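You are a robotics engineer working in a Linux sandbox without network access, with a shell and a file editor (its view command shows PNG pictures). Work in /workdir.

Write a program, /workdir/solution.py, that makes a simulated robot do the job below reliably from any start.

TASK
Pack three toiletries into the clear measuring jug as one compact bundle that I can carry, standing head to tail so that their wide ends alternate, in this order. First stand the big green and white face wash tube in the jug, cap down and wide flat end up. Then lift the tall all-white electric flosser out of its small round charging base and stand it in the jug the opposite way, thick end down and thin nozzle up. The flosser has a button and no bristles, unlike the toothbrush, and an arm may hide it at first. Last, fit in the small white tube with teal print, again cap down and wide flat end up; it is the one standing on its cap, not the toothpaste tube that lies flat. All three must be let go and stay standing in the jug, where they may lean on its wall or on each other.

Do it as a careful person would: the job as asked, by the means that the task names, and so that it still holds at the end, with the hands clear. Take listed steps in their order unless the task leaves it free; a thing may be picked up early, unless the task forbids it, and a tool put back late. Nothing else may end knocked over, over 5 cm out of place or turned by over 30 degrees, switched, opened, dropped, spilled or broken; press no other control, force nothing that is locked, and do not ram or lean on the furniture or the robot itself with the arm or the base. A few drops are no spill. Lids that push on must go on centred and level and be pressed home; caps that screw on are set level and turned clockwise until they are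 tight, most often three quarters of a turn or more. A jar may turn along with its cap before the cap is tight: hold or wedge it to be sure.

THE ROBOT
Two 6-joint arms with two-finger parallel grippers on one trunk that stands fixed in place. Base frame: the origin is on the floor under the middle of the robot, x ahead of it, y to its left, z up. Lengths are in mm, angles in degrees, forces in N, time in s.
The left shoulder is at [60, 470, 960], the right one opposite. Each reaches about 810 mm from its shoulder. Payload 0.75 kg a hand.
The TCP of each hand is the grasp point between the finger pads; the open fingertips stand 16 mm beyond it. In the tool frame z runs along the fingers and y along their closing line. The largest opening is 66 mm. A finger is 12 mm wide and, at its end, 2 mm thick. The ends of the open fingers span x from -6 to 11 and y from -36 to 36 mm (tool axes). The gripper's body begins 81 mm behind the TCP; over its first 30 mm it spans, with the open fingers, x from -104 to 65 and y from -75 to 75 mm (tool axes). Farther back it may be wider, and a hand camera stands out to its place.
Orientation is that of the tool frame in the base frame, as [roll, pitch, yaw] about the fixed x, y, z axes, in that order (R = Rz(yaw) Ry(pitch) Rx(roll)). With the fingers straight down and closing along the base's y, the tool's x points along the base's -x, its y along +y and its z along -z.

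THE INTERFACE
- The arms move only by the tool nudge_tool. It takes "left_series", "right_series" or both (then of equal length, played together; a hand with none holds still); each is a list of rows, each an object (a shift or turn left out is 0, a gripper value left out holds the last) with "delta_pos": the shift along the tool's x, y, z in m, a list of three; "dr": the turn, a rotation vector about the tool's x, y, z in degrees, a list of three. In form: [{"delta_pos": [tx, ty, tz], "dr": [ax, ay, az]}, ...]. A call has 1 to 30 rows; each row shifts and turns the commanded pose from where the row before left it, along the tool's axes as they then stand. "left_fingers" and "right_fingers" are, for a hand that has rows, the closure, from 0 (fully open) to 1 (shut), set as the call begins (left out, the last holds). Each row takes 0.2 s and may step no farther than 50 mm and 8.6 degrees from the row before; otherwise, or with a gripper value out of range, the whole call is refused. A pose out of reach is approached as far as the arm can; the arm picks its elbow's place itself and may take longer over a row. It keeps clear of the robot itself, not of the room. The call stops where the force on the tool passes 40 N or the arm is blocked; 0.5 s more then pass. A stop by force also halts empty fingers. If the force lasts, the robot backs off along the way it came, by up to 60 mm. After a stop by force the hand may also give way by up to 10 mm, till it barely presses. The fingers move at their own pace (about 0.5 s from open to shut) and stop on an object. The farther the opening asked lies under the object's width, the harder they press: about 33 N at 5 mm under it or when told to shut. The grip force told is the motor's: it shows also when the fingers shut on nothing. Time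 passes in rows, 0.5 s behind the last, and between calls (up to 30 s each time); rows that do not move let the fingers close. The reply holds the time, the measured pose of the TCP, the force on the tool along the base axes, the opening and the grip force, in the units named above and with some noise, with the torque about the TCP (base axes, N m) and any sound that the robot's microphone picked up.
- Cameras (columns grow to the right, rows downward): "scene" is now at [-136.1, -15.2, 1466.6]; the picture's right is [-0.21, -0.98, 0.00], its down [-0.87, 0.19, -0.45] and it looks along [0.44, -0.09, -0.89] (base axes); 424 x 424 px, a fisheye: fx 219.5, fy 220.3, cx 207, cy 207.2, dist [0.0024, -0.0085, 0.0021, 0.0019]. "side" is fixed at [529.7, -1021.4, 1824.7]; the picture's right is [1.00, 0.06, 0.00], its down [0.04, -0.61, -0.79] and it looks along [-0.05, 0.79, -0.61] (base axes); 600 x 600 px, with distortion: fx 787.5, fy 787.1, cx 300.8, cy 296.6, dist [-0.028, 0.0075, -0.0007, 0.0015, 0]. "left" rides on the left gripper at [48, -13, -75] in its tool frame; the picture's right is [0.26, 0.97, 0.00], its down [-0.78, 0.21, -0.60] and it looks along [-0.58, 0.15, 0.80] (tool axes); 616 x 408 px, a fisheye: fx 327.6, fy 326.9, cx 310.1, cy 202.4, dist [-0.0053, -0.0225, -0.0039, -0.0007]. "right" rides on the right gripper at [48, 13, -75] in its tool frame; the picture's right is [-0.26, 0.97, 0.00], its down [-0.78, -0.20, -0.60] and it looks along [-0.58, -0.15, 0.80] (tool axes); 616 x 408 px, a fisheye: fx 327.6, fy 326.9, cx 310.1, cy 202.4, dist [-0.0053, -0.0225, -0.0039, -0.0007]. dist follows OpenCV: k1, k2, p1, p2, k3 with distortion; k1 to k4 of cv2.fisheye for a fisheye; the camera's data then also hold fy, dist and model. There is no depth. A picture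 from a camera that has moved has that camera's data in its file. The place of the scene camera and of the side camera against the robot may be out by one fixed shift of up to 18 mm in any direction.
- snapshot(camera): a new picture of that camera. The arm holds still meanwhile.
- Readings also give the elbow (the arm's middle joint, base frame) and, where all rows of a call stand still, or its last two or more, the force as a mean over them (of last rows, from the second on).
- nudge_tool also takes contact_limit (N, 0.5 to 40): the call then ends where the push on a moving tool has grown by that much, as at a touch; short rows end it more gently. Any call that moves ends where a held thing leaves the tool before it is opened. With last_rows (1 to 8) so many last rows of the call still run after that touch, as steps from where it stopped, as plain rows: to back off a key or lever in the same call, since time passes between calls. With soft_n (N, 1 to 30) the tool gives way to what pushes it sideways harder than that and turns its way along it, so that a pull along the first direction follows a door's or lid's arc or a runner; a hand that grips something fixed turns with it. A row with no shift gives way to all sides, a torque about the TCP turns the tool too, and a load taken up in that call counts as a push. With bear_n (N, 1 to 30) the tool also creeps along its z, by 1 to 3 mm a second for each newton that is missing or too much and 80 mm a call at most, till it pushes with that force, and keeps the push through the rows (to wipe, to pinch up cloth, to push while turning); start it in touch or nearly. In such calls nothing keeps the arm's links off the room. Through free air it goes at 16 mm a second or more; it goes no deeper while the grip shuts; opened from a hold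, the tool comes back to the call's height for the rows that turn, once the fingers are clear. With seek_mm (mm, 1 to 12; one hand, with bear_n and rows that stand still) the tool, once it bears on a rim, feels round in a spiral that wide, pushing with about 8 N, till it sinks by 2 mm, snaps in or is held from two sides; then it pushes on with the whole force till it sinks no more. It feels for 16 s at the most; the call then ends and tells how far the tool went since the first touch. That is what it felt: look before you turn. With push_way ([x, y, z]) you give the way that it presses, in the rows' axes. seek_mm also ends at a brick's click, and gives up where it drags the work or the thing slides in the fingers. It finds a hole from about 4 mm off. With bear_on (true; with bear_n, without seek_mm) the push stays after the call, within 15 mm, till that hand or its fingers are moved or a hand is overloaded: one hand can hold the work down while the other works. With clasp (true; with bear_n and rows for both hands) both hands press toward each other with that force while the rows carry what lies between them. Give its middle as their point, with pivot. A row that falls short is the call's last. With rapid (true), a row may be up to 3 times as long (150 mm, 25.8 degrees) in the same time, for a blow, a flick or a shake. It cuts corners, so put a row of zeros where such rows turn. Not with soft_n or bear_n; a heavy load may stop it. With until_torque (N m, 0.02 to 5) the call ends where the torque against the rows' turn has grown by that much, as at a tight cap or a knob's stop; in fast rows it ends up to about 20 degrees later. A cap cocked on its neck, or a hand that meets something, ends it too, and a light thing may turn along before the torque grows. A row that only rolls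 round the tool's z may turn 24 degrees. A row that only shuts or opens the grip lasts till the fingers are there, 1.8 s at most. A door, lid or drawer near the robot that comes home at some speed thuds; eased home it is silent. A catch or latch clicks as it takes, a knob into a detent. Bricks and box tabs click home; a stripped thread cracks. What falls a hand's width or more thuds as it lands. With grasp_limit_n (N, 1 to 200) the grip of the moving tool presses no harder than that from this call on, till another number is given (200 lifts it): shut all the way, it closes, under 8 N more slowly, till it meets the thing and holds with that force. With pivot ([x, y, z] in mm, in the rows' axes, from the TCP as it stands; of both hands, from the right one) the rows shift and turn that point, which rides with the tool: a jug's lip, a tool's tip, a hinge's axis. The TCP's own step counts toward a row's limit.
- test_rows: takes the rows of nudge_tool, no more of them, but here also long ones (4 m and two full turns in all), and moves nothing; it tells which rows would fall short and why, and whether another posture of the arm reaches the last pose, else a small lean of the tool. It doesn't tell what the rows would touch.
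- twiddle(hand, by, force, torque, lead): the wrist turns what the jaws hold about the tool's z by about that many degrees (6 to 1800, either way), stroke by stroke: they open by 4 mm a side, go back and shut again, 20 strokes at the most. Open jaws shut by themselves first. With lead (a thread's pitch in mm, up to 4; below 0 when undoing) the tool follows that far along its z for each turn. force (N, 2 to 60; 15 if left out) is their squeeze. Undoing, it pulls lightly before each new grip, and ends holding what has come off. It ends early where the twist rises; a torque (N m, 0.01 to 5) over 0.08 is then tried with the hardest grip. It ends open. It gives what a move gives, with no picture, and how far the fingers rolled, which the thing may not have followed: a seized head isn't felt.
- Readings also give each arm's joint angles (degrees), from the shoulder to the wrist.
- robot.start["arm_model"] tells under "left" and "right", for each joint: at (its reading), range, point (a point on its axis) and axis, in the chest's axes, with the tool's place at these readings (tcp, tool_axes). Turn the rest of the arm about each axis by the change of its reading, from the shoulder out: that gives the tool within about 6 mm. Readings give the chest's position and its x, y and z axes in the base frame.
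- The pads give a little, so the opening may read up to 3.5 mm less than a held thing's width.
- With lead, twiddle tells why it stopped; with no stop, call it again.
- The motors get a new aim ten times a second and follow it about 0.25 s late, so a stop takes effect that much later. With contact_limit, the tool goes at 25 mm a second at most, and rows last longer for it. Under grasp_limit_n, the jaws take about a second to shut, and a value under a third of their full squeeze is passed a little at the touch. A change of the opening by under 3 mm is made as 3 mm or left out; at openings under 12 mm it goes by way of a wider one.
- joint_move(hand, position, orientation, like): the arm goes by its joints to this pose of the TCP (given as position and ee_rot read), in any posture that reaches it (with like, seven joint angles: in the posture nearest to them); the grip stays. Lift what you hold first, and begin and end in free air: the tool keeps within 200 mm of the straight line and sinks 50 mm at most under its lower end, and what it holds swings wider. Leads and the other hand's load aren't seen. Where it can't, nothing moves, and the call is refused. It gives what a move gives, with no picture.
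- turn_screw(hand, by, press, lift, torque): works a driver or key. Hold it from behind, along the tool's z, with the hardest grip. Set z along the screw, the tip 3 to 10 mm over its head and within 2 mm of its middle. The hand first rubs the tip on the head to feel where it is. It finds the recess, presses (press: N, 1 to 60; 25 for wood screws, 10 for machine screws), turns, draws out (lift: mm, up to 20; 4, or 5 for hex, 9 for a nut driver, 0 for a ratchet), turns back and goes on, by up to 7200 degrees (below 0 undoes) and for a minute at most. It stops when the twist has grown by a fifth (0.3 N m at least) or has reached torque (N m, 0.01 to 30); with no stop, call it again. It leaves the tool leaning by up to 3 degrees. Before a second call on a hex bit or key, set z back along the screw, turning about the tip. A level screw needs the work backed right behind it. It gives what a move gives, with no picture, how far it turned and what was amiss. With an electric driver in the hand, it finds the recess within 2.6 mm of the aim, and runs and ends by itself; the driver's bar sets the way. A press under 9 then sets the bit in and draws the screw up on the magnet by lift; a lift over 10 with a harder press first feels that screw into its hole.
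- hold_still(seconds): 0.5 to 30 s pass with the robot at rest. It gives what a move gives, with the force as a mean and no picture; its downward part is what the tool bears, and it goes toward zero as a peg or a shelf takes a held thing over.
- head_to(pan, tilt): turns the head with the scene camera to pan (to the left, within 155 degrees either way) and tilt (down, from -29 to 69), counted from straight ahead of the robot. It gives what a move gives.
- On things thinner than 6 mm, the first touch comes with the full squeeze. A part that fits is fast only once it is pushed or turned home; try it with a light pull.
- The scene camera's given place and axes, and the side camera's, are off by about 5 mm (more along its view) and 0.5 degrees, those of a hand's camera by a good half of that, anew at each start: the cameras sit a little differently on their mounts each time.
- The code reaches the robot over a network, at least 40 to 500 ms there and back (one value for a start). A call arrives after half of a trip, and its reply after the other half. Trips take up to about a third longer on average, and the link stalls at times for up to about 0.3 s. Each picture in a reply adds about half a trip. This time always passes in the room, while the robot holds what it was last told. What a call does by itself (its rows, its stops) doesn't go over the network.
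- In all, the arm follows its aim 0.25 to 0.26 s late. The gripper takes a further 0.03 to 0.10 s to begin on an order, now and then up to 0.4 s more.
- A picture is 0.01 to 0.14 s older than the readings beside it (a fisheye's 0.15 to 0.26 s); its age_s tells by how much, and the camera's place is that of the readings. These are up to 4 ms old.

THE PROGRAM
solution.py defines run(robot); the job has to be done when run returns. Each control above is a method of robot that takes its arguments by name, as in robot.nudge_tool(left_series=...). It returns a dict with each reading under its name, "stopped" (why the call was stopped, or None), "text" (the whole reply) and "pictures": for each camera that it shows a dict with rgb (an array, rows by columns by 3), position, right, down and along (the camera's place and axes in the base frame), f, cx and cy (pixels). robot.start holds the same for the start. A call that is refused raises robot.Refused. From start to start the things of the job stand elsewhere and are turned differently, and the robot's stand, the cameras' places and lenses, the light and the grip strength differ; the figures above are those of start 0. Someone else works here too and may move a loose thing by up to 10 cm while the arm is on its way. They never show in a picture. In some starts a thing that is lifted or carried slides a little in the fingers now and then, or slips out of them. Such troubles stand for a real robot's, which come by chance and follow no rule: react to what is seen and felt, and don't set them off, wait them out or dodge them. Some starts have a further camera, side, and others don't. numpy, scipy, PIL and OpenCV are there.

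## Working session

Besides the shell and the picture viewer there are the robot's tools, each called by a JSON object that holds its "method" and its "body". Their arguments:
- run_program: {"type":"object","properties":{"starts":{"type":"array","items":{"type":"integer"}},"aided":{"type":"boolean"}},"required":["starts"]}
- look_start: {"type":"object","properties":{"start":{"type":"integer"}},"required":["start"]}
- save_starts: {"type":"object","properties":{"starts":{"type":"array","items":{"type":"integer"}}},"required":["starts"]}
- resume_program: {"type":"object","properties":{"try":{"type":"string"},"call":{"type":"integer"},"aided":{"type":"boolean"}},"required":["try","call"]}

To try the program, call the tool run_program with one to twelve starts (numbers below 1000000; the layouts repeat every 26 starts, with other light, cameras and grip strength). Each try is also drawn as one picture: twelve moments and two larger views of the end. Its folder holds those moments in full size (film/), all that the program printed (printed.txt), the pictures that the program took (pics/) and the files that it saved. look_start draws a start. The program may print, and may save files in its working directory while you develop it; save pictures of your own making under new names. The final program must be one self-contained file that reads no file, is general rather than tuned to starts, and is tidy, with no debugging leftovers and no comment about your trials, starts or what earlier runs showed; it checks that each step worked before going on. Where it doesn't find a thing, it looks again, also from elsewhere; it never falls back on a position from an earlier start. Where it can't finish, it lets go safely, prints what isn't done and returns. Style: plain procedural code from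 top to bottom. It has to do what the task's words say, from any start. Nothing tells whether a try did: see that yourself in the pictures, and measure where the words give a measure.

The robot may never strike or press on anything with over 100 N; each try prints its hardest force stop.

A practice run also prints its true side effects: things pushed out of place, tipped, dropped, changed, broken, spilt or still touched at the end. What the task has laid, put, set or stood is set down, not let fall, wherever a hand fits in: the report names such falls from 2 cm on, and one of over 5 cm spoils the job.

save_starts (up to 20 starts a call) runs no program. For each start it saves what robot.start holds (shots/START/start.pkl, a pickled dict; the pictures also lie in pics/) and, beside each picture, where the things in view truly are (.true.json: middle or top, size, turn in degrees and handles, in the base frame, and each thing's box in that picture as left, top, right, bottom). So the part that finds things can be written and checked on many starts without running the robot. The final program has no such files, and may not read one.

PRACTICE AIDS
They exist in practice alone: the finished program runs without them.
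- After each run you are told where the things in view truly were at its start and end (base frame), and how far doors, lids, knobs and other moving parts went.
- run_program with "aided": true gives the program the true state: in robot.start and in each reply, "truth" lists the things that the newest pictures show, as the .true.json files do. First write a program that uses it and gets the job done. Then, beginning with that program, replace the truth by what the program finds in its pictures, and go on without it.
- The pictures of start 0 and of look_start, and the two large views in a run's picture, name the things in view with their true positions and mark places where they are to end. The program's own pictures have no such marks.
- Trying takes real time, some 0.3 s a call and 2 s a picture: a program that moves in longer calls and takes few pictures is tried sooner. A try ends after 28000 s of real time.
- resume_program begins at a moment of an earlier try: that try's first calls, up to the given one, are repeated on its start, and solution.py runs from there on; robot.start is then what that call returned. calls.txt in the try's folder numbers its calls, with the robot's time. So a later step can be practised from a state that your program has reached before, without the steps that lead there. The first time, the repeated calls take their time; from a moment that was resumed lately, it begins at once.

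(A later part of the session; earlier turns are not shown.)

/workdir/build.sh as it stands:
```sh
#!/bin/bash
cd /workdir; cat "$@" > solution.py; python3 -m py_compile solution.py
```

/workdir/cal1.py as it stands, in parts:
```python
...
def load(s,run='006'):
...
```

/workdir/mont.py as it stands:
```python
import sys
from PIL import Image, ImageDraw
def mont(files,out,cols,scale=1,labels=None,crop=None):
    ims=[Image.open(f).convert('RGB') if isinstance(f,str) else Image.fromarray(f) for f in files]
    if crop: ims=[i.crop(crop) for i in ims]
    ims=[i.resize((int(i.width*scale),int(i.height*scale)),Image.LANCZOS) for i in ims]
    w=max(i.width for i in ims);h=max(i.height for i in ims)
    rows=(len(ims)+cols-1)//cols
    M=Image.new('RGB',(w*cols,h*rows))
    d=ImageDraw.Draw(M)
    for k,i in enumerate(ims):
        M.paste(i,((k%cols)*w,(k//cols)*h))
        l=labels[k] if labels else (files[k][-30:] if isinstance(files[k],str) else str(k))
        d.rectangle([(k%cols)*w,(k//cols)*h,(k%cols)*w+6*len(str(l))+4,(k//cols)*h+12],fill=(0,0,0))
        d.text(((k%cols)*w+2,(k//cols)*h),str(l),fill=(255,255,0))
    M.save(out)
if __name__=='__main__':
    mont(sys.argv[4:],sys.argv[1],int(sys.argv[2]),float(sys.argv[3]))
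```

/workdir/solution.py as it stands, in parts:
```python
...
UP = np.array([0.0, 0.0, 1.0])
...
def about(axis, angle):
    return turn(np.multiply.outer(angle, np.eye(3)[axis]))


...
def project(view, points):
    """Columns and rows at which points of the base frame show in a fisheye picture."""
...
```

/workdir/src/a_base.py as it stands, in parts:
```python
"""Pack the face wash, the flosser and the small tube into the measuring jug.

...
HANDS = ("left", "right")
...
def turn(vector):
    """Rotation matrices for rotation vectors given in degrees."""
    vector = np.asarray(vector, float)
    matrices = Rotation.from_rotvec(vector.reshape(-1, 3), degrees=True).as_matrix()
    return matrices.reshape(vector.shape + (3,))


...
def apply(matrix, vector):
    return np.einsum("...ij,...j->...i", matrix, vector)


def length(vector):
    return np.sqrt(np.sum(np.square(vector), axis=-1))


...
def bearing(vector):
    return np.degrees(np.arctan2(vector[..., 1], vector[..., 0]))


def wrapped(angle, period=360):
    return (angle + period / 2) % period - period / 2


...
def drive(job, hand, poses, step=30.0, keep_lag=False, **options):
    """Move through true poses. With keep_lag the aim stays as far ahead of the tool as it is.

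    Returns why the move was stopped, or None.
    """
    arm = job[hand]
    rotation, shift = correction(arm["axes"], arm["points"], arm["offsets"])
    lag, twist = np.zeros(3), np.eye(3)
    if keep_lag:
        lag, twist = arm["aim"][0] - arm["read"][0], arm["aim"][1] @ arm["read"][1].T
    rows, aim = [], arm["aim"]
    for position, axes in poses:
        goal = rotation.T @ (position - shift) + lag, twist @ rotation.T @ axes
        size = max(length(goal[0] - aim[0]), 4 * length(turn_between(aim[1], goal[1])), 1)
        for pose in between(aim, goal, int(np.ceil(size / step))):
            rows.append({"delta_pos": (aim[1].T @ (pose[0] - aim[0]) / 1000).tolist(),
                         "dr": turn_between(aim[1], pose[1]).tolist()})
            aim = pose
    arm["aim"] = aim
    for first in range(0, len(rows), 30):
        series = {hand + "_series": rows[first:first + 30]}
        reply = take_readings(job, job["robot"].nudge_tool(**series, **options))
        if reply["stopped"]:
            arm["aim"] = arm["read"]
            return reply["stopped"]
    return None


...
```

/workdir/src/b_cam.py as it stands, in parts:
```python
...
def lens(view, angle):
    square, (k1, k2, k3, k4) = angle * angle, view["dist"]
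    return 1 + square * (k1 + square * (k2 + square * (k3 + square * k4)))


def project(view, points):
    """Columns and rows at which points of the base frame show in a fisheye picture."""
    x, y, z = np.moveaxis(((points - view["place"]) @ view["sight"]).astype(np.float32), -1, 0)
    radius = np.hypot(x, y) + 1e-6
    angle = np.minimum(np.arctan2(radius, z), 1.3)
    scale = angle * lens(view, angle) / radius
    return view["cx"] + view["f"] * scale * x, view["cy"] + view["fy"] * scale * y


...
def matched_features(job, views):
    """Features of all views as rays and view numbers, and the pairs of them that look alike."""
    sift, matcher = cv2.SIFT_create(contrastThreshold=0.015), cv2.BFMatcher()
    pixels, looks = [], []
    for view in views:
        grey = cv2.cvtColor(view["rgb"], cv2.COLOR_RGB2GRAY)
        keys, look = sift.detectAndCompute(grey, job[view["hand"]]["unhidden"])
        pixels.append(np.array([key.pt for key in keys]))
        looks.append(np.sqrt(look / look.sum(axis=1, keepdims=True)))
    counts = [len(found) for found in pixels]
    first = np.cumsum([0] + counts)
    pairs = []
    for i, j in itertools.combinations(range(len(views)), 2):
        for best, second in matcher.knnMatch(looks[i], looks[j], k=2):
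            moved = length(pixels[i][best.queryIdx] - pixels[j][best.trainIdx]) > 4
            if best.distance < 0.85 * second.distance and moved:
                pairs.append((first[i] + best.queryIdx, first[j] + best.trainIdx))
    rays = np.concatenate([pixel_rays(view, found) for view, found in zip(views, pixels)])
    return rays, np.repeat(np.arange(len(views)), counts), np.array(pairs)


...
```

```bash
cd /workdir; ls src; tail -3 solution.py; wc -l solution.py
```

```text
a_base.py
b_cam.py
probe1.py
            extra.append((photograph(job,'right'),where(job,'left'),job['left']['opening']))
    pickle.dump((views,T,sc['pictures']['scene'],{h:job[h] for h in HANDS},job['counter'],extra),open('log.pkl','wb'))
FINGERS=True
344 solution.py
```

{"method": "run_program", "body": {"starts": [9,3], "aided": true}}

```text
start 9: the program crashed; ended at 5 s after 6 calls; force stops 0; side effects: none; picture: runs/007_start9/film.png
truly, at the start (base frame, mm): face wash tube middle [380.0, 130.0, 970.0], turned -90.0 degrees; jug top [478.0, 36.0, 904.0], turned 87.0 degrees; power flosser middle [778.0, 416.0, 1036.0], turned -78.0 degrees; muscle gel tube middle [341.0, -190.0, 956.0], turned -37.0 degrees; hairbrush middle [444.0, 272.0, 930.0], turned -7.0 degrees; white face cloth middle [479.0, 291.0, 907.0], its own corners [[336.0, 198.0, 905.0], [340.0, 202.0, 910.0], [639.0, 236.0, 908.0], [636.0, 239.0, 903.0]], 50% lying open; measuring jug middle [479.0, 51.0, 972.0], turned 87.0 degrees
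truly, at the end (base frame, mm): face wash tube middle [380.0, 130.0, 970.0], turned -90.0 degrees; jug top [478.0, 36.0, 904.0], turned 87.0 degrees; power flosser middle [778.0, 416.0, 1036.0], turned -78.0 degrees; muscle gel tube middle [341.0, -190.0, 956.0], turned -37.0 degrees; measuring jug middle [479.0, 51.0, 972.0], turned 87.0 degrees; hairbrush middle [444.0, 272.0, 930.0], turned -7.0 degrees; white face cloth middle [479.0, 291.0, 907.0], its own corners [[336.0, 198.0, 905.0], [340.0, 202.0, 910.0], [639.0, 236.0, 908.0], [636.0, 239.0, 903.0]], 50% lying open; box clasp middle [602.0, 48.0, 944.0], turned to -0.0 degrees (shut 0.0, open 80.0)
truly, parts that move: top vanity drawer slides from 0 (shut) to 380 (open) mm: 0 at the start, 0 to 0 on the way, 0 at the end; box clasp turns from 0 (shut) to 80 (open) degrees: -0 at the start, -0 to -0 on the way, -0 at the end
None
Traceback (most recent call last):
  File "solution.py", line 324, in run
    st=drive(job,h,[spose(h,s)],40)
  File "solution.py", line 139, in drive
    reply = take_readings(job, job["robot"].nudge_tool(**series, **options))
                               ~~~~~~~~~~~~~~~~~~~~~~~^^^^^^^^^^^^^^^^^^^^^
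Refused: row 1 steps farther than a row can; nothing moved

start 3: the program crashed; ended at 5 s after 6 calls; force stops 0; side effects: none; picture: runs/007_start3/film.png
truly, at the start (base frame, mm): face wash tube middle [386.0, 174.0, 970.0], turned 178.0 degrees; jug top [437.0, 22.0, 904.0], turned -170.0 degrees; power flosser middle [778.0, 466.0, 1036.0], turned -78.0 degrees; muscle gel tube middle [312.0, -162.0, 956.0], turned -47.0 degrees; hairbrush middle [444.0, 322.0, 930.0], turned -7.0 degrees; white face cloth middle [479.0, 341.0, 907.0], its own corners [[336.0, 248.0, 905.0], [340.0, 252.0, 910.0], [639.0, 286.0, 908.0], [636.0, 289.0, 903.0]], 50% lying open; measuring jug middle [423.0, 19.0, 972.0], turned -170.0 degrees; box clasp middle [602.0, 98.0, 944.0], turned to -0.0 degrees (shut 0.0, open 80.0); mirror light knob middle [681.0, 342.0, 955.0], turned to 0.0 degrees (shut 0.0, open 90.0); lighted mirror head middle [727.0, 329.0, 1282.0], turned to 29.6 degrees (shut -10.0, open 32.0)
truly, at the end (base frame, mm): face wash tube middle [386.0, 174.0, 970.0], turned 178.0 degrees; jug top [437.0, 22.0, 904.0], turned -170.0 degrees; power flosser middle [778.0, 466.0, 1036.0], turned -78.0 degrees; muscle gel tube middle [312.0, -162.0, 956.0], turned -47.0 degrees; measuring jug middle [423.0, 19.0, 972.0], turned -170.0 degrees; hairbrush middle [444.0, 322.0, 930.0], turned -7.0 degrees; white face cloth middle [479.0, 341.0, 907.0], its own corners [[336.0, 248.0, 905.0], [340.0, 252.0, 910.0], [639.0, 286.0, 908.0], [636.0, 289.0, 903.0]], 50% lying open; box clasp middle [602.0, 98.0, 944.0], turned to -0.0 degrees (shut 0.0, open 80.0)
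truly, parts that move: box clasp turns from 0 (shut) to 80 (open) degrees: -0 at the start, -0 to -0 on the way, -0 at the end; mirror light knob turns from 0 (shut) to 90 (open) degrees: 0 at the start, 0 to 0 on the way, 0 at the end; lighted mirror head turns from -10 (shut) to 32 (open) degrees: 29.6 at the start, 29.6 to 29.6 on the way, 29.6 at the end
None
Traceback (most recent call last):
  File "solution.py", line 324, in run
    st=drive(job,h,[spose(h,s)],40)
  File "solution.py", line 139, in drive
    reply = take_readings(job, job["robot"].nudge_tool(**series, **options))
                               ~~~~~~~~~~~~~~~~~~~~~~~^^^^^^^^^^^^^^^^^^^^^
Refused: row 1 steps farther than a row can; nothing moved
```

```bash
cd /workdir; sed -i 's/4 \* length(turn_between(aim\[1\], goal\[1\]))/5 * length(turn_between(aim[1], goal[1]))/' src/a_base.py; ./build.sh src/a_base.py src/b_cam.py src/probe1.py /tmp/f.py; grep -n "5 \* length" solution.py
```

```text
131:        size = max(length(goal[0] - aim[0]), 5 * length(turn_between(aim[1], goal[1])), 1)
```

{"method": "run_program", "body": {"starts": [9], "aided": true}}

```text
start 9: the program ran to its end; ended at 81 s after 67 calls; force stops 0; side effects: none; picture: runs/008_start9/film.png
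truly, at the start (base frame, mm): face wash tube middle [380.0, 130.0, 970.0], turned -90.0 degrees; jug top [478.0, 36.0, 904.0], turned 87.0 degrees; power flosser middle [778.0, 416.0, 1036.0], turned -78.0 degrees; muscle gel tube middle [341.0, -190.0, 956.0], turned -37.0 degrees; hairbrush middle [444.0, 272.0, 930.0], turned -7.0 degrees; white face cloth middle [479.0, 291.0, 907.0], its own corners [[336.0, 198.0, 905.0], [340.0, 202.0, 910.0], [639.0, 236.0, 908.0], [636.0, 239.0, 903.0]], 50% lying open; measuring jug middle [479.0, 51.0, 972.0], turned 87.0 degrees
truly, at the end (base frame, mm): face wash tube middle [380.0, 130.0, 970.0], turned -90.0 degrees; jug top [478.0, 36.0, 904.0], turned 87.0 degrees; power flosser middle [778.0, 416.0, 1036.0], turned -78.0 degrees; muscle gel tube middle [341.0, -190.0, 956.0], turned -37.0 degrees; measuring jug middle [479.0, 51.0, 972.0], turned 87.0 degrees; bandage box middle [628.0, -120.0, 951.0], turned -90.0 degrees; box clasp middle [602.0, 48.0, 944.0], turned to -0.0 degrees (shut 0.0, open 80.0); wrapped bandage middle [633.0, -119.0, 944.0], its own corners [[591.0, -104.0, 902.0], [591.0, -134.0, 902.0], [662.0, -134.0, 996.0], [662.0, -104.0, 996.0]], 68% lying open; hairbrush middle [444.0, 272.0, 930.0], turned -7.0 degrees; wrapped bandage middle [639.0, -121.0, 949.0], its own corners [[602.0, -106.0, 902.0], [602.0, -136.0, 902.0], [665.0, -136.0, 1004.0], [665.0, -106.0, 1004.0]], 60% lying open; wrapped bandage middle [645.0, -119.0, 954.0], its own corners [[614.0, -104.0, 902.0], [614.0, -134.0, 902.0], [667.0, -134.0, 1010.0], [667.0, -104.0, 1010.0]], 49% lying open; white face cloth middle [479.0, 291.0, 907.0], its own corners [[336.0, 198.0, 905.0], [340.0, 202.0, 910.0], [639.0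, 236.0, 908.0], [636.0, 239.0, 903.0]], 50% lying open; tub lid middle [707.0, -4.0, 1038.0], turned -72.0 degrees; jewelry box lid middle [684.0, 49.0, 973.0], turned to -0.0 degrees (shut 0.0, open 92.0); body butter tub middle [707.0, -4.0, 1012.0], turned -72.0 degrees; top vanity drawer middle [497.0, 70.0, 771.0], slid to 0.0 (shut 0.0, open 380.0)
truly, parts that move: top vanity drawer slides from 0 (shut) to 380 (open) mm: 0 at the start, 0 to 0 on the way, 0 at the end; box clasp turns from 0 (shut) to 80 (open) degrees: -0 at the start, -0 to -0 on the way, -0 at the end; mirror light knob turns from 0 (shut) to 90 (open) degrees: 0 at the start, 0 to 0 on the way, 0 at the end; lighted mirror head turns from -10 (shut) to 32 (open) degrees: 29.6 at the start, 29.6 to 29.6 on the way, 29.6 at the end; flosser button slides from 0 (shut) to 2 (open) mm: -0 at the start, -0 to -0 on the way, -0 at the end; soap pump slides from 0 (shut) to 12 (open) mm: -0 at the start, -0 to -0 on the way, -0 at the end; corner tap lever turns from 0 (shut) to 24 (open) degrees: -0 at the start, -0 to -0 on the way, -0 at the end; white mirror head turns from -15 (shut) to 35 (open) degrees: 17.1 at the start, 17.1 to 17.1 on the way, 17.1 at the end
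None
1135 913.3859358557152 [ -1.4  -0.3  -0.3  -1.3   3.8   1.5  -0.2  -0.9   0.   18.7  -4.  -13.1] [  3.   -0.7   0.5  -0.9  -3.5   4.1   0.1  -0.4  -0.1   5.9  -0.  -10.7] 4.740854501724243
```

```bash
cd /workdir; cat > t1.py <<'E'
from solution import *
from mont import mont
np.set_printoptions(precision=1,suppress=True,linewidth=200)
views,T,sc,arms,cz,extra=pickle.load(open('runs/008_start9/log.pkl','rb'))
for v in views:
    print(v['hand'],v['read'][0],v['read'][1].T@(v['position']-v['read'][0]),v['age_s'],v['opening'])
mont([v['rgb'][::-1,::-1] for v in views],'v/a.png',5,0.5)
E
python3 t1.py; head -12 runs/008_start9/calls.txt | cut -c1-150
```

```text
left [ 251.1    2.1 1135.7] [ 47.1 -12.5 -76.3] 0.238 66.1
left [ 251.6  143.4 1154.5] [ 47.2 -11.3 -75.7] 0.234 66.1
left [ 228.8  256.8 1130.1] [ 48.2 -10.8 -76. ] 0.229 66.1
left [ 227.4  303.2 1151.2] [ 47.1 -12.1 -76.1] 0.247 66.1
left [ 348.2  301.8 1161.7] [ 46.4 -11.4 -76.2] 0.249 66.1
left [ 418.1  380.7 1141.5] [ 47.1 -11.1 -75.7] 0.245 66.1
left [ 382.3  442.9 1166.5] [ 47.4 -11.8 -76.2] 0.249 66.1
right [ 246.5   -1.1 1128.9] [ 48.9  14.3 -75. ] 0.23 66.1
right [ 249.4 -139.2 1150.9] [ 49.   13.  -74.6] 0.226 66.1
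right [ 229.8 -257.2 1126.5] [ 49.2  13.7 -74.7] 0.231 66.1
right [ 227.3 -301.6 1147.6] [ 48.6  13.6 -75. ] 0.226 66.1
right [ 348.  -301.5 1160.1] [ 48.8  13.3 -74.6] 0.218 66.1
right [ 414.  -380.3 1142.7] [ 49.4  13.3 -74.7] 0.224 66.1
right [ 381.2 -440.2 1167.3] [ 48.8  13.8 -74.6] 0.217 66.1
1 1.4 s nudge_tool
2 3.2 s nudge_tool
3 3.3 s snapshot
4 4.7 s nudge_tool
5 4.8 s snapshot
6 6.2 s nudge_tool
7 6.3 s snapshot
8 8.1 s nudge_tool
9 8.2 s snapshot
10 10.8 s nudge_tool
11 10.9 s snapshot
12 12.4 s nudge_tool
```

View /workdir/v/a.png

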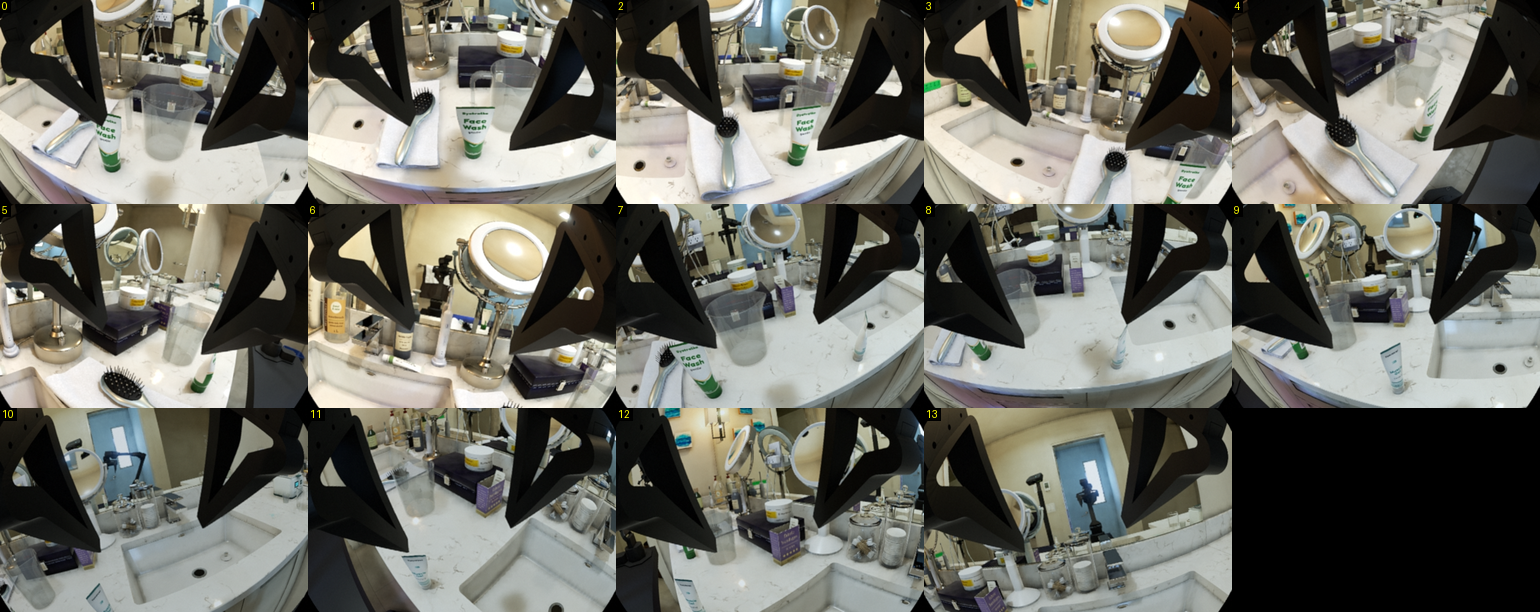

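```bash
cd /workdir
python3 - <<'E'
import re
s=open('src/a_base.py').read()
s=s.replace('''    arm["aim"] = aim
    for first''','''    arm["aim"] = aim
    rows += [{}] * 3
    for first''')
open('src/a_base.py','w').write(s)
E
./build.sh src/a_base.py src/b_cam.py src/probe1.py /tmp/f.py
```

```text
(no output)
```

{"method": "run_program", "body": {"starts": [9], "aided": true}}

```text
start 9: the program ran to its end; ended at 105 s after 67 calls; force stops 0; side effects: none; picture: runs/009_start9/film.png
truly, at the start (base frame, mm): face wash tube middle [380.0, 130.0, 970.0], turned -90.0 degrees; jug top [478.0, 36.0, 904.0], turned 87.0 degrees; power flosser middle [778.0, 416.0, 1036.0], turned -78.0 degrees; muscle gel tube middle [341.0, -190.0, 956.0], turned -37.0 degrees; hairbrush middle [444.0, 272.0, 930.0], turned -7.0 degrees; white face cloth middle [479.0, 291.0, 907.0], its own corners [[336.0, 198.0, 905.0], [340.0, 202.0, 910.0], [639.0, 236.0, 908.0], [636.0, 239.0, 903.0]], 50% lying open; measuring jug middle [479.0, 51.0, 972.0], turned 87.0 degrees
truly, at the end (base frame, mm): face wash tube middle [380.0, 130.0, 970.0], turned -90.0 degrees; jug top [478.0, 36.0, 904.0], turned 87.0 degrees; power flosser middle [778.0, 416.0, 1036.0], turned -78.0 degrees; muscle gel tube middle [341.0, -190.0, 956.0], turned -37.0 degrees; measuring jug middle [479.0, 51.0, 972.0], turned 87.0 degrees; box clasp middle [602.0, 48.0, 944.0], turned to -0.0 degrees (shut 0.0, open 80.0); hairbrush middle [444.0, 272.0, 930.0], turned -7.0 degrees; bandage box middle [628.0, -120.0, 951.0], turned -90.0 degrees; wrapped bandage middle [633.0, -119.0, 944.0], its own corners [[591.0, -104.0, 902.0], [591.0, -134.0, 902.0], [662.0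, -134.0, 996.0], [662.0, -104.0, 996.0]], 68% lying open; wrapped bandage middle [639.0, -121.0, 949.0], its own corners [[602.0, -106.0, 902.0], [602.0, -136.0, 902.0], [665.0, -136.0, 1004.0], [665.0, -106.0, 1004.0]], 60% lying open; wrapped bandage middle [645.0, -119.0, 954.0], its own corners [[614.0, -104.0, 902.0], [614.0, -134.0, 902.0], [667.0, -134.0, 1010.0], [667.0, -104.0, 1010.0]], 49% lying open; white face cloth middle [479.0, 291.0, 907.0], its own corners [[336.0, 198.0, 905.0], [340.0, 202.0, 910.0], [639.0, 236.0, 908.0], [636.0, 239.0, 903.0]], 50% lying open; jewelry box lid middle [684.0, 49.0, 973.0], turned to -0.0 degrees (shut 0.0, open 92.0); tub lid middle [707.0, -4.0, 1038.0], turned -72.0 degrees; body butter tub middle [707.0, -4.0, 1012.0], turned -72.0 degrees; top vanity drawer middle [497.0, 70.0, 771.0], slid to 0.0 (shut 0.0, open 380.0)
truly, parts that move: top vanity drawer slides from 0 (shut) to 380 (open) mm: 0 at the start, 0 to 0 on the way, 0 at the end; box clasp turns from 0 (shut) to 80 (open) degrees: -0 at the start, -0 to -0 on the way, -0 at the end; mirror light knob turns from 0 (shut) to 90 (open) degrees: 0 at the start, 0 to 0 on the way, 0 at the end; lighted mirror head turns from -10 (shut) to 32 (open) degrees: 29.6 at the start, 29.6 to 29.6 on the way, 29.6 at the end; flosser button slides from 0 (shut) to 2 (open) mm: -0 at the start, -0 to -0 on the way, -0 at the end; soap pump slides from 0 (shut) to 12 (open) mm: -0 at the start, -0 to -0 on the way, -0 at the end; corner tap lever turns from 0 (shut) to 24 (open) degrees: -0 at the start, -0 to -0 on the way, -0 at the end; white mirror head turns from -15 (shut) to 35 (open) degrees: 17.1 at the start, 17.1 to 17.1 on the way, 17.1 at the end
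None
2251 901.6230041455694 [-1.  -0.2  0.4 -1.2  2.9  1.3 -0.3 -0.1  0.1  0.4 -1.5 -3. ] [ 1.6  0.2 -0.2 -0.5 -3.5  2.6  0.3 -0.2  0.   1.4 -0.3  0.1] 5.387952089309692
```

```bash
cd /workdir; cat > t1.py <<'E'
from solution import *
from mont import mont
np.set_printoptions(precision=1,suppress=True,linewidth=200)
views,T,sc,arms,cz,extra=pickle.load(open('runs/009_start9/log.pkl','rb'))
I=[]
def plane(v,P,u,off,sc=3):
    a,z=np.meshgrid(np.arange(-110,90,1/sc),np.arange(-140,30,1/sc))
    X=P[0]+(a[...,None]*np.eye(3)[u]+z[...,None]*UP+off)@P[1].T
    x,y=project(v,X);im=cv2.remap((255*(v['rgb']/255)**.5).astype(np.uint8),x.astype('f'),y.astype('f'),cv2.INTER_CUBIC)
    im[20*sc::20*sc,::4]=(255,0,0);im[::4,10*sc::20*sc]=(255,0,0);im[140*sc]=im[:,110*sc]=(0,255,0)
    return im
for v,P,o in extra: print(P[1].T@(v['place']-P[0]),o)
I=[plane(*extra[0][:2],0,np.array([0,-15,0])),plane(*extra[1][:2],1,0),plane(*extra[2][:2],1,0)]
mont(I,'v/a.png',3)
E
python3 t1.py
```

```text
[  41.2 -239.9   48.4] 20.0
[-218.5  -22.    64. ] 20.0
[-139.1 -174.9   58.7] 20.0
[  7.9 -17.5 232.9] 20.0
[ -54.4 -130.7  186.8] 20.0
```

View /workdir/v/a.png

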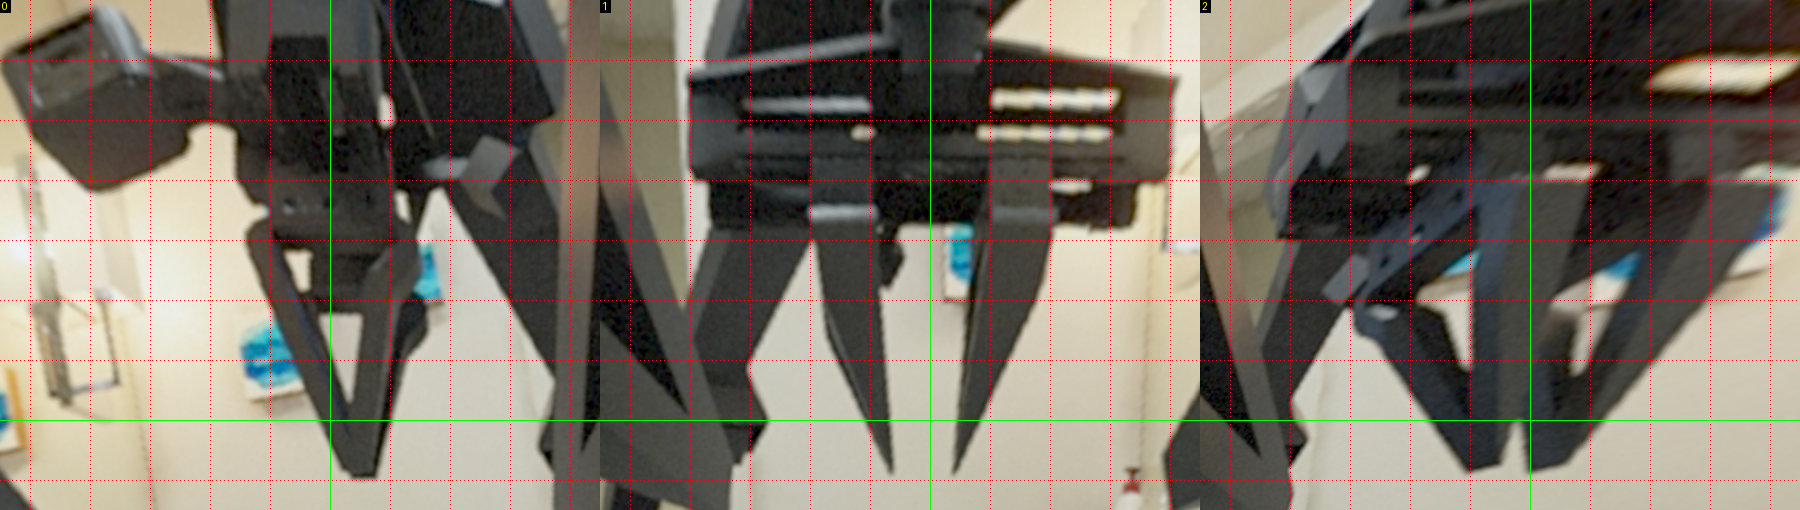

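```bash
cd /workdir
cat > t2.py <<'E'
from solution import *
from mont import mont
np.set_printoptions(precision=1,suppress=True,linewidth=200)
views,T,sc,arms,cz,extra=pickle.load(open('runs/009_start9/log.pkl','rb'))
def old(s):
    V,T,x=pickle.load(open(f'v/ba{s}.pkl','rb'))
    V=[dict(v,place=v['p'],sight=v['R'],hand=v['name']) for v in V if v['name']!='scene']
    return V,T,900+x[-1]
def ring(r,z): 
    a=np.radians(np.arange(0,360,15));return np.stack([r*np.cos(a),r*np.sin(a),0*a+z],1)
def show(v,T,cz,sc=3):
    c=np.r_[T['jug']['top'][:2],cz];Q=about(2,T['jug']['yaw'])
    x,y=project(v,c+[0,0,80]);x=int(np.clip(x,90,526));y=int(np.clip(y,90,318))
    im=cv2.resize(v['rgb'][y-90:y+90,x-90:x+90],None,fx=sc,fy=sc,interpolation=cv2.INTER_CUBIC)
    P=np.r_[ring(60,145),ring(51,0),[[60,0,130],[80,0,132],[96,0,120],[96,0,80],[90,0,40],[54,0,30],[-72,0,145]]]@Q.T+c
    for a,b in zip(*project(v,P)): cv2.circle(im,(int((a-x+90.5)*sc),int((b-y+90.5)*sc)),1,(255,0,0),-1)
    return im[::-1,::-1]
if __name__=='__main__':
  mont([show(views[k],T,cz) for k in (0,1,7)],'v/a.png',3)
E
python3 t2.py
```

```text
(no output)
```

View /workdir/v/a.png

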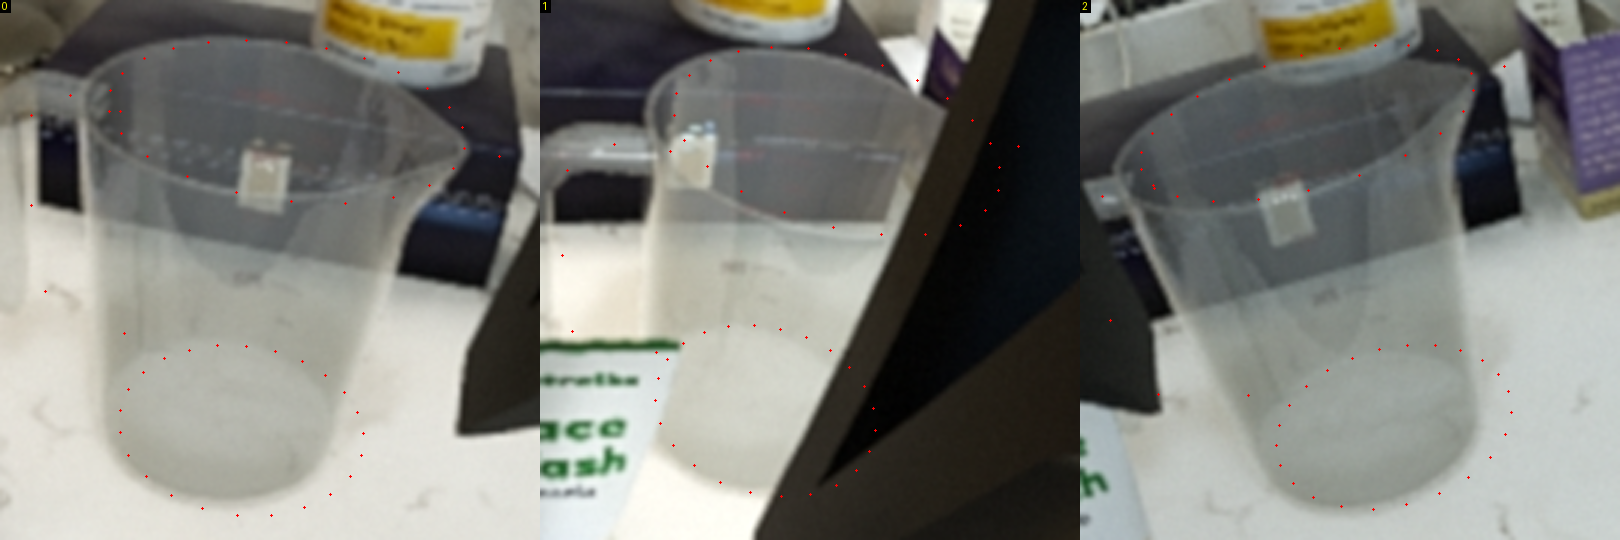

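```bash
cd /workdir; cat > src/c_see.py <<'E'

# ---------------------------------------------------------------- the things

# Each thing's frame has its origin in the middle of its foot and z along its axis; x runs along
# a tube's flat end or toward the jug's handle. A profile lists height, half width, half thickness.
PROFILE = {
    "face wash": np.array([[0, 18.5, 18.5], [22, 19, 19], [26, 20, 20], [133, 30.5, 1.5], [140, 31, 1]]),
    "small tube": np.array([[0, 12, 12], [18, 12.5, 12.5], [21, 13, 13], [106, 19.5, 1.3], [112, 20, 1]]),
    "flosser": np.array([[0, 15, 15], [90, 15, 15], [158, 13.3, 13.3], [164, 10, 10], [169, 5, 5],
                         [212, 2.7, 2.7], [237, 2.5, 2.5]]),
    "jug": np.array([[0, 47, 47], [145, 59.5, 59.5]]),
}
JUG_FLOOR = 4.0
JUG_HANDLE = np.array([[58, 0, 130], [84, 0, 132], [96, 0, 120], [96, 0, 45]], float)
JUG_SPOUT = 72.0
FLOSSER_SEAT = 17.0


def height_of(name):
    return PROFILE[name][-1, 0]


def section(name, heights):
    """Half width and half thickness of a thing at these heights."""
    return [np.interp(heights, PROFILE[name][:, 0], PROFILE[name][:, column]) for column in (1, 2)]


def placed(pose, points):
    """Points of a thing's frame in the base frame; poses and points may both be many."""
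    return pose[0][..., None, :] + points @ np.swapaxes(pose[1], -1, -2)


# ---------------------------------------------------------------- finding things

def add_evidence(job, view):
    """Add maps of edge direction and of colour to a view; they are blank where the fingers hide it."""
    colour = np.sqrt(view["rgb"].astype(np.float32))
    seen = job[view["hand"]]["unhidden"].astype(np.float32)
    smooth = cv2.GaussianBlur(colour, (0, 0), 1.0)
    across, down = (cv2.Sobel(smooth, -1, dx, 1 - dx, scale=1 / 8) for dx in (1, 0))
    xx, xy, yy = (cv2.GaussianBlur(np.mean(product, axis=2), (0, 0), 1.0)
                  for product in (across * across, across * down, down * down))
    strength = xx + yy
    scale = seen / (0.6 * strength + 0.4 * cv2.dilate(strength, np.ones((5, 5))) + 0.04 ** 2)
    view["edges"] = np.dstack([(xx - yy) * scale, 2 * xy * scale])
    white = np.median(colour[(seen > 0) & (colour.sum(axis=2) > np.median(colour[seen > 0].sum(axis=1)))], axis=0)
    red, green, blue = np.moveaxis(cv2.GaussianBlur(colour / white, (0, 0), 0.7), 2, 0)
    view["face wash"] = seen * np.clip((green - (red + blue) / 2 - np.maximum(blue - red, 0) / 2) / 0.07, 0, 1)
    view["small tube"] = seen * np.clip((np.minimum(green, blue + 0.02) - red - 0.01) / 0.07, 0, 1)
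    view["seen"] = seen
    return view


def sample(picture, columns, rows):
    shape = columns.shape
    values = cv2.remap(picture, columns.reshape(len(columns), -1), rows.reshape(len(rows), -1), cv2.INTER_LINEAR)
    return values.reshape(shape + picture.shape[2:])


def along_edges(view, pose, line):
    """Summed agreement of a view's edges with a line of points, and the count of its pieces in sight."""
    columns, rows = project(view, placed(pose, line))
    dx, dy = np.diff(columns), np.diff(rows)
    middle = columns[:, :-1] + dx / 2, rows[:, :-1] + dy / 2
    edges, square = sample(view["edges"], *middle), dx * dx + dy * dy + 1e-6
    weight = np.minimum(np.sqrt(square) / 8, 1)
    agree = ((dy * dy - dx * dx) * edges[..., 0] - 2 * dx * dy * edges[..., 1]) / square
    return np.array([np.sum(weight * agree, axis=1), np.sum(weight * sample(view["seen"], *middle), axis=1)])


def coloured(view, pose, name, inside, outside):
    """Summed excess of a thing's colour at the points `inside` over that at their points `outside`."""
    pixels = project(view, placed(pose, inside))
    around = np.mean([sample(view[name], *project(view, placed(pose, points))) for points in outside], axis=0)
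    seen = sample(view["seen"], *pixels)
    return np.array([np.sum(sample(view[name], *pixels) - seen * around, axis=1), np.sum(seen, axis=1)])


def arc(radius, height, middle, spread, count):
    angles = np.radians(np.asarray(middle)[..., None] + np.linspace(-spread, spread, count))
    return np.stack([radius * np.cos(angles), radius * np.sin(angles), height + 0 * angles], axis=-1)


def outline(name, toward, heights):
    """The two side lines of a thing's outline, seen from the bearing `toward` of its frame."""
    wide, thick = section(name, heights)
    x, y = (part(np.radians(toward + 90))[:, None] for part in (np.cos, np.sin))
    size = np.hypot(wide * x, thick * y)
    return [np.stack([side * wide ** 2 * x / size, side * thick ** 2 * y / size, heights + 0 * x], axis=-1)
            for side in (1, -1)]


def agreement(view, name, pose):
    """How well a view shows the thing at each of many poses: the score, and the most it could be."""
    toward = bearing(apply(np.swapaxes(pose[1], -1, -2), view["place"] - pose[0]))
    top, foot = height_of(name), PROFILE[name][0, 1]
    lines = outline(name, toward, np.linspace(4, top - 8, 31 if name == "flosser" else 13))
    if name == "jug":
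        lines += [arc(PROFILE[name][-1, 1], top, 0, 150, 31), arc(foot, 1, toward, 80, 13)]
        lines += [arc(foot - 2, JUG_FLOOR, toward + 180, 70, 7)]
        return sum(along_edges(view, pose, line) for line in lines)
    if name == "flosser":
        return sum(along_edges(view, pose, line) for line in lines)
    half = PROFILE[name][-1, 1]
    strip = np.outer(np.linspace(2 - half, half - 2, 12), [1, 0, 0]) + (top - 2.5) * UP
    lines += [strip[::2], arc(foot, 0, toward, 70, 5)]
    total = sum(along_edges(view, pose, line) for line in lines)
    facing = np.minimum(np.abs(np.sin(np.radians(toward))) * 3, 1)
    total += 2 * facing * coloured(view, pose, name, strip, [strip + 7 * UP, strip - 6 * UP])
    ends = strip[[0, -1]]
    total += 2 * facing * coloured(view, pose, name, ends, [ends + [[-5, 0, 0], [5, 0, 0]]])
    if name == "face wash":
        beside = outline(name, toward, np.array([8.0, 16.0] * 3))
        beside = np.concatenate([points[:, :3] for points in beside], axis=1)
        total += 2 * coloured(view, pose, name, beside * [0.8, 0.8, 1], [beside * [1.25, 1.25, 1]])
    return total


def standing(values):
    """Poses from rows of x, y, z, turn about the upright, and lean toward x and y."""
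    leans = np.column_stack([-values[:, 5], values[:, 4], 0 * values[:, 5]])
    return values[:, :3], turn(leans) @ about(2, values[:, 3])


def minimise(cost, guess, spread, rounds=12, size=200):
    """Search for the row of numbers with the least cost, by drawing ever closer round the best ones."""
    random = np.random.default_rng(0)
    trials = np.atleast_2d(guess)
    steps = random.normal(size=(size, trials.shape[1])) * spread
    for _ in range(rounds):
        trials = np.r_[trials, trials[random.integers(len(trials), size=size)] + steps]
        costs = cost(trials)
        order = np.argsort(costs)[:size // 8]
        trials, least = trials[order], costs[order[0]]
        first, second = random.integers(len(trials), size=(2, size))
        spread = 0.7 * np.asarray(spread)
        steps = 0.7 * (trials[first] - trials[second]) + random.normal(size=steps.shape) * spread
    return trials[0], least


def locate(name, views, low, high, base):
    """The best fit of an upright thing with its foot at height `base` between two corners.

    Returns its row for `standing`, its score, and that as a share of the possible one.
    """
    def total(values):
        return sum(agreement(view, name, standing(values)) for view in views)

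    grid = np.stack(np.meshgrid(np.arange(low[0], high[0], 4.0), np.arange(low[1], high[1], 4.0)), axis=-1)
    trials = np.zeros((grid.size // 2, 6))
    trials[:, :2], trials[:, 2] = grid.reshape(-1, 2), base
    is_tube = name in ("face wash", "small tube")
    if is_tube:
        crimps = trials[:, None, :3] + (height_of(name) - 2.5) * UP
        hint = sum(sample(cv2.dilate(view[name], np.ones((3, 3))), *project(view, crimps))[:, 0] for view in views)
        trials = np.repeat(trials[np.argsort(-hint)[:400]], 15, axis=0)
        trials[:, 3] = 12 * (np.arange(len(trials)) % 15)
    scores = np.concatenate([total(part)[0] for part in np.array_split(trials, len(trials) // 4000 + 1)])
    fits = []
    for _ in range(4):
        seed = trials[np.argmax(scores)]
        scores[length(trials[:, :2] - seed[:2]) < 15] = -np.inf
        fits.append(minimise(lambda values: -total(values)[0], seed, [3, 3, 0, 8 * is_tube, 0, 0], 8, 120))
    best = min(fits, key=lambda fit: fit[1])[0]
    score, most = total(best[None])[:, 0]
    return best, score, score / (most + 10)

E
./build.sh src/a_base.py src/b_cam.py src/c_see.py
cat > data.py <<'E'
from solution import *
import pickle,time
from mont import mont
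np.set_printoptions(precision=1,suppress=True,linewidth=200)
TN={'face wash':'face wash tube','small tube':'muscle gel tube','flosser':'power flosser','jug':'jug'}
def tr(T,n):
    t=T[TN[n]];return np.r_[t.get('top',t.get('centre'))[:2],t['yaw']]
def old(s):
    V,T,x=pickle.load(open(f'v/ba{s}.pkl','rb'))
    V=[dict(v,place=v['p'],sight=v['R'],hand=v['name']) for v in V if v['name']!='scene']
    return prep(V),T,900+x[-1]
def prep(V):
    job={h:{'unhidden':cv2.erode(np.uint8(np.max([v['rgb'].max(2) for v in V if v['hand']==h],0)>75),np.ones((7,7)))} for h in HANDS}
    return [add_evidence(job,v) for v in V]
def new(p):
    views,T,sc,arms,cz,extra=pickle.load(open(f'runs/{p}/log.pkl','rb'))
    return prep(views),T,cz
def sets():
    for s in (1,3,6,9,16,22): yield (s,)+old(s)
    yield ('n9',)+new('009_start9')
E
cat > t3.py <<'E'
from data import *
for s,V,T,cz in sets():
  for h in HANDS:
    W=[v for v in V if v['hand']==h];o=f'{s} {h[0]} ';t0=time.time()
    for n in TN:
        if n=='flosser':
            if h=='right': continue
            b,sc,sh=locate(n,W,(600,150),(820,600),cz+17)
        else: b,sc,sh=locate(n,W,(220,-450),(600,300),cz)
        t=tr(T,n);o+=f'| {n[:4]} {b[:2]-t[:2]} '+(f'{wrapped(b[3]-t[2],180):.0f} ' if ' ' in n else '')+f'{sc:.0f} {sh:.2f} '
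    print(o,round(time.time()-t0,1))
E
python3 t3.py
```

```text
Traceback (most recent call last):
  File "/workdir/t3.py", line 9, in <module>
    else: b,sc,sh=locate(n,W,(220,-450),(600,300),cz)
                  ~~~~~~^^^^^^^^^^^^^^^^^^^^^^^^^^^^^
  File "/workdir/solution.py", line 464, in locate
    hint = sum(sample(cv2.dilate(view[name], np.ones((3, 3))), *project(view, crimps))[:, 0] for view in views)
  File "/workdir/solution.py", line 464, in <genexpr>
    hint = sum(sample(cv2.dilate(view[name], np.ones((3, 3))), *project(view, crimps))[:, 0] for view in views)
               ~~~~~~^^^^^^^^^^^^^^^^^^^^^^^^^^^^^^^^^^^^^^^^^^^^^^^^^^^^^^^^^^^^^^^^^
  File "/workdir/solution.py", line 365, in sample
    values = cv2.remap(picture, columns.reshape(len(columns), -1), rows.reshape(len(rows), -1), cv2.INTER_LINEAR)
cv2.error: OpenCV(4.12.0) /io/opencv/modules/imgproc/src/imgwarp.cpp:1821: error: (-215:Assertion failed) ((map1.type() == CV_32FC2 || map1.type() == CV_16SC2) && map2.empty()) || (map1.type() == CV_32FC1 && map2.type() == CV_32FC1) in function 'remap'
```

```bash
cd /workdir; python3 - <<'E'
s=open('src/b_cam.py').read()
s=s.replace('square, (k1, k2, k3, k4) = angle * angle, view["dist"]','square, (k1, k2, k3, k4) = angle * angle, map(float, view["dist"])')
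s=s.replace('''    return view["cx"] + view["f"] * scale * x, view["cy"] + view["fy"] * scale * y''','''    return np.float32(view["cx"] + view["f"] * scale * x), np.float32(view["cy"] + view["fy"] * scale * y)''')
open('src/b_cam.py','w').write(s)
E
./build.sh src/a_base.py src/b_cam.py src/c_see.py; python3 t3.py
```

```text
1 l | face [-2.4  0.3] -0 241 0.69 | smal [ 63.7 175.7] -22 37 0.15 | flos [-3.6  2.6] 148 0.62 | jug [-1.2  4.1] 63 0.37  3.1
1 r | face [ -64.9 -182.1] 51 25 0.14 | smal [-1.2  3.1] 0 57 0.55 | jug [-0.   3.2] 145 0.57  1.7
3 l | face [-7.1 -6.6] -2 205 0.70 | smal [-14.7  -1.8] -0 21 0.36 | flos [ -1.3 -15.4] 146 0.67 | jug [-10.5  -6.8] 118 0.52  3.1
3 r | face [-7.5 14.7] -31 36 0.52 | smal [-4.4  6. ] 2 99 0.66 | jug [-7.5  8. ] 57 0.52  1.7
6 l | face [196.1 -55.5] -41 27 0.08 | smal [-91.7 527.2] 87 17 0.07 | flos [-2.9 13.1] 164 0.66 | jug [294.9 265.3] 35 0.11  3.1
6 r | face [ 220.3 -180.3] -23 27 0.09 | smal [ 2.2 -3.6] 0 121 0.55 | jug [ 1.9 -3.6] 109 0.43  1.7
9 l | face [-3.2  7.6] 1 186 0.65 | smal [ 30.3 329. ] -56 56 0.26 | flos [-9.8 17. ] 157 0.63 | jug [0.3 8.9] 128 0.50  3.1
9 r | face [ 222.5 -235.4] 8 33 0.12 | smal [6.2 6.4] 0 101 0.58 | jug [-1.8  6.9] 42 0.41  1.7
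16 l | face [250.1 -44.1] -48 38 0.10 | smal [-3.8 -4.1] -0 34 0.56 | flos [ 1.5 -8.4] 154 0.62 | jug [-3.  -6.4] 67 0.44  3.1
16 r | face [ 241.1 -197.9] 46 27 0.11 | smal [-2.7 -3.4] -0 66 0.48 | jug [-0.3 -4.3] 85 0.48  1.7
22 l | face [-2.5  0.1] 1 125 0.72 | smal [-1.5  3.5] 7 60 0.44 | flos [-7.1  6.8] 157 0.67 | jug [-0.9  2.5] 104 0.45  3.2
22 r | face [ 130.6 -386.1] -46 20 0.09 | smal [1.9 5. ] 3 111 0.62 | jug [-0.1  4.3] 90 0.48  1.7
n9 l | face [-4.   8.2] 1 239 0.70 | smal [ 29.4 330.5] -56 76 0.27 | flos [-10.5  17.3] 81 0.63 | jug [-1.6 11.1] 174 0.50  2.7
n9 r | face [ 218.7 -239.2] 8 56 0.13 | smal [4.5 7.3] 1 190 0.65 | jug [-0.7 10.2] 171 0.56  2.4
```

```bash
cd /workdir; cat > t4.py <<'E'
from data import *
I=[]
for s,V,T,cz in sets():
  for h,n in (('left','face wash'),('right','small tube')):
    if s in (3,'n9'): continue
    c=np.r_[tr(T,n)[:2],cz+70]
    W=[v for v in V if v['hand']==h]
    def sc(v):
        return agreement(v,n,standing(np.array([[c[0],c[1],cz,tr(T,n)[2],0,0]])))[1,0]
    v=max(W,key=sc);x,y=project(v,c);x=int(np.clip(x,45,571));y=int(np.clip(y,80,328))
    cr=lambda a:a[y-80:y+80,x-45:x+45][::-1,::-1]
    I.append(np.vstack([cr(v['rgb']),np.uint8(255*np.dstack([0*cr(v['seen']),cr(v['face wash']),cr(v['small tube'])]))]))
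mont(I,'v/a.png',10,1.7)
E
python3 t4.py
```

```text
(no output)
```

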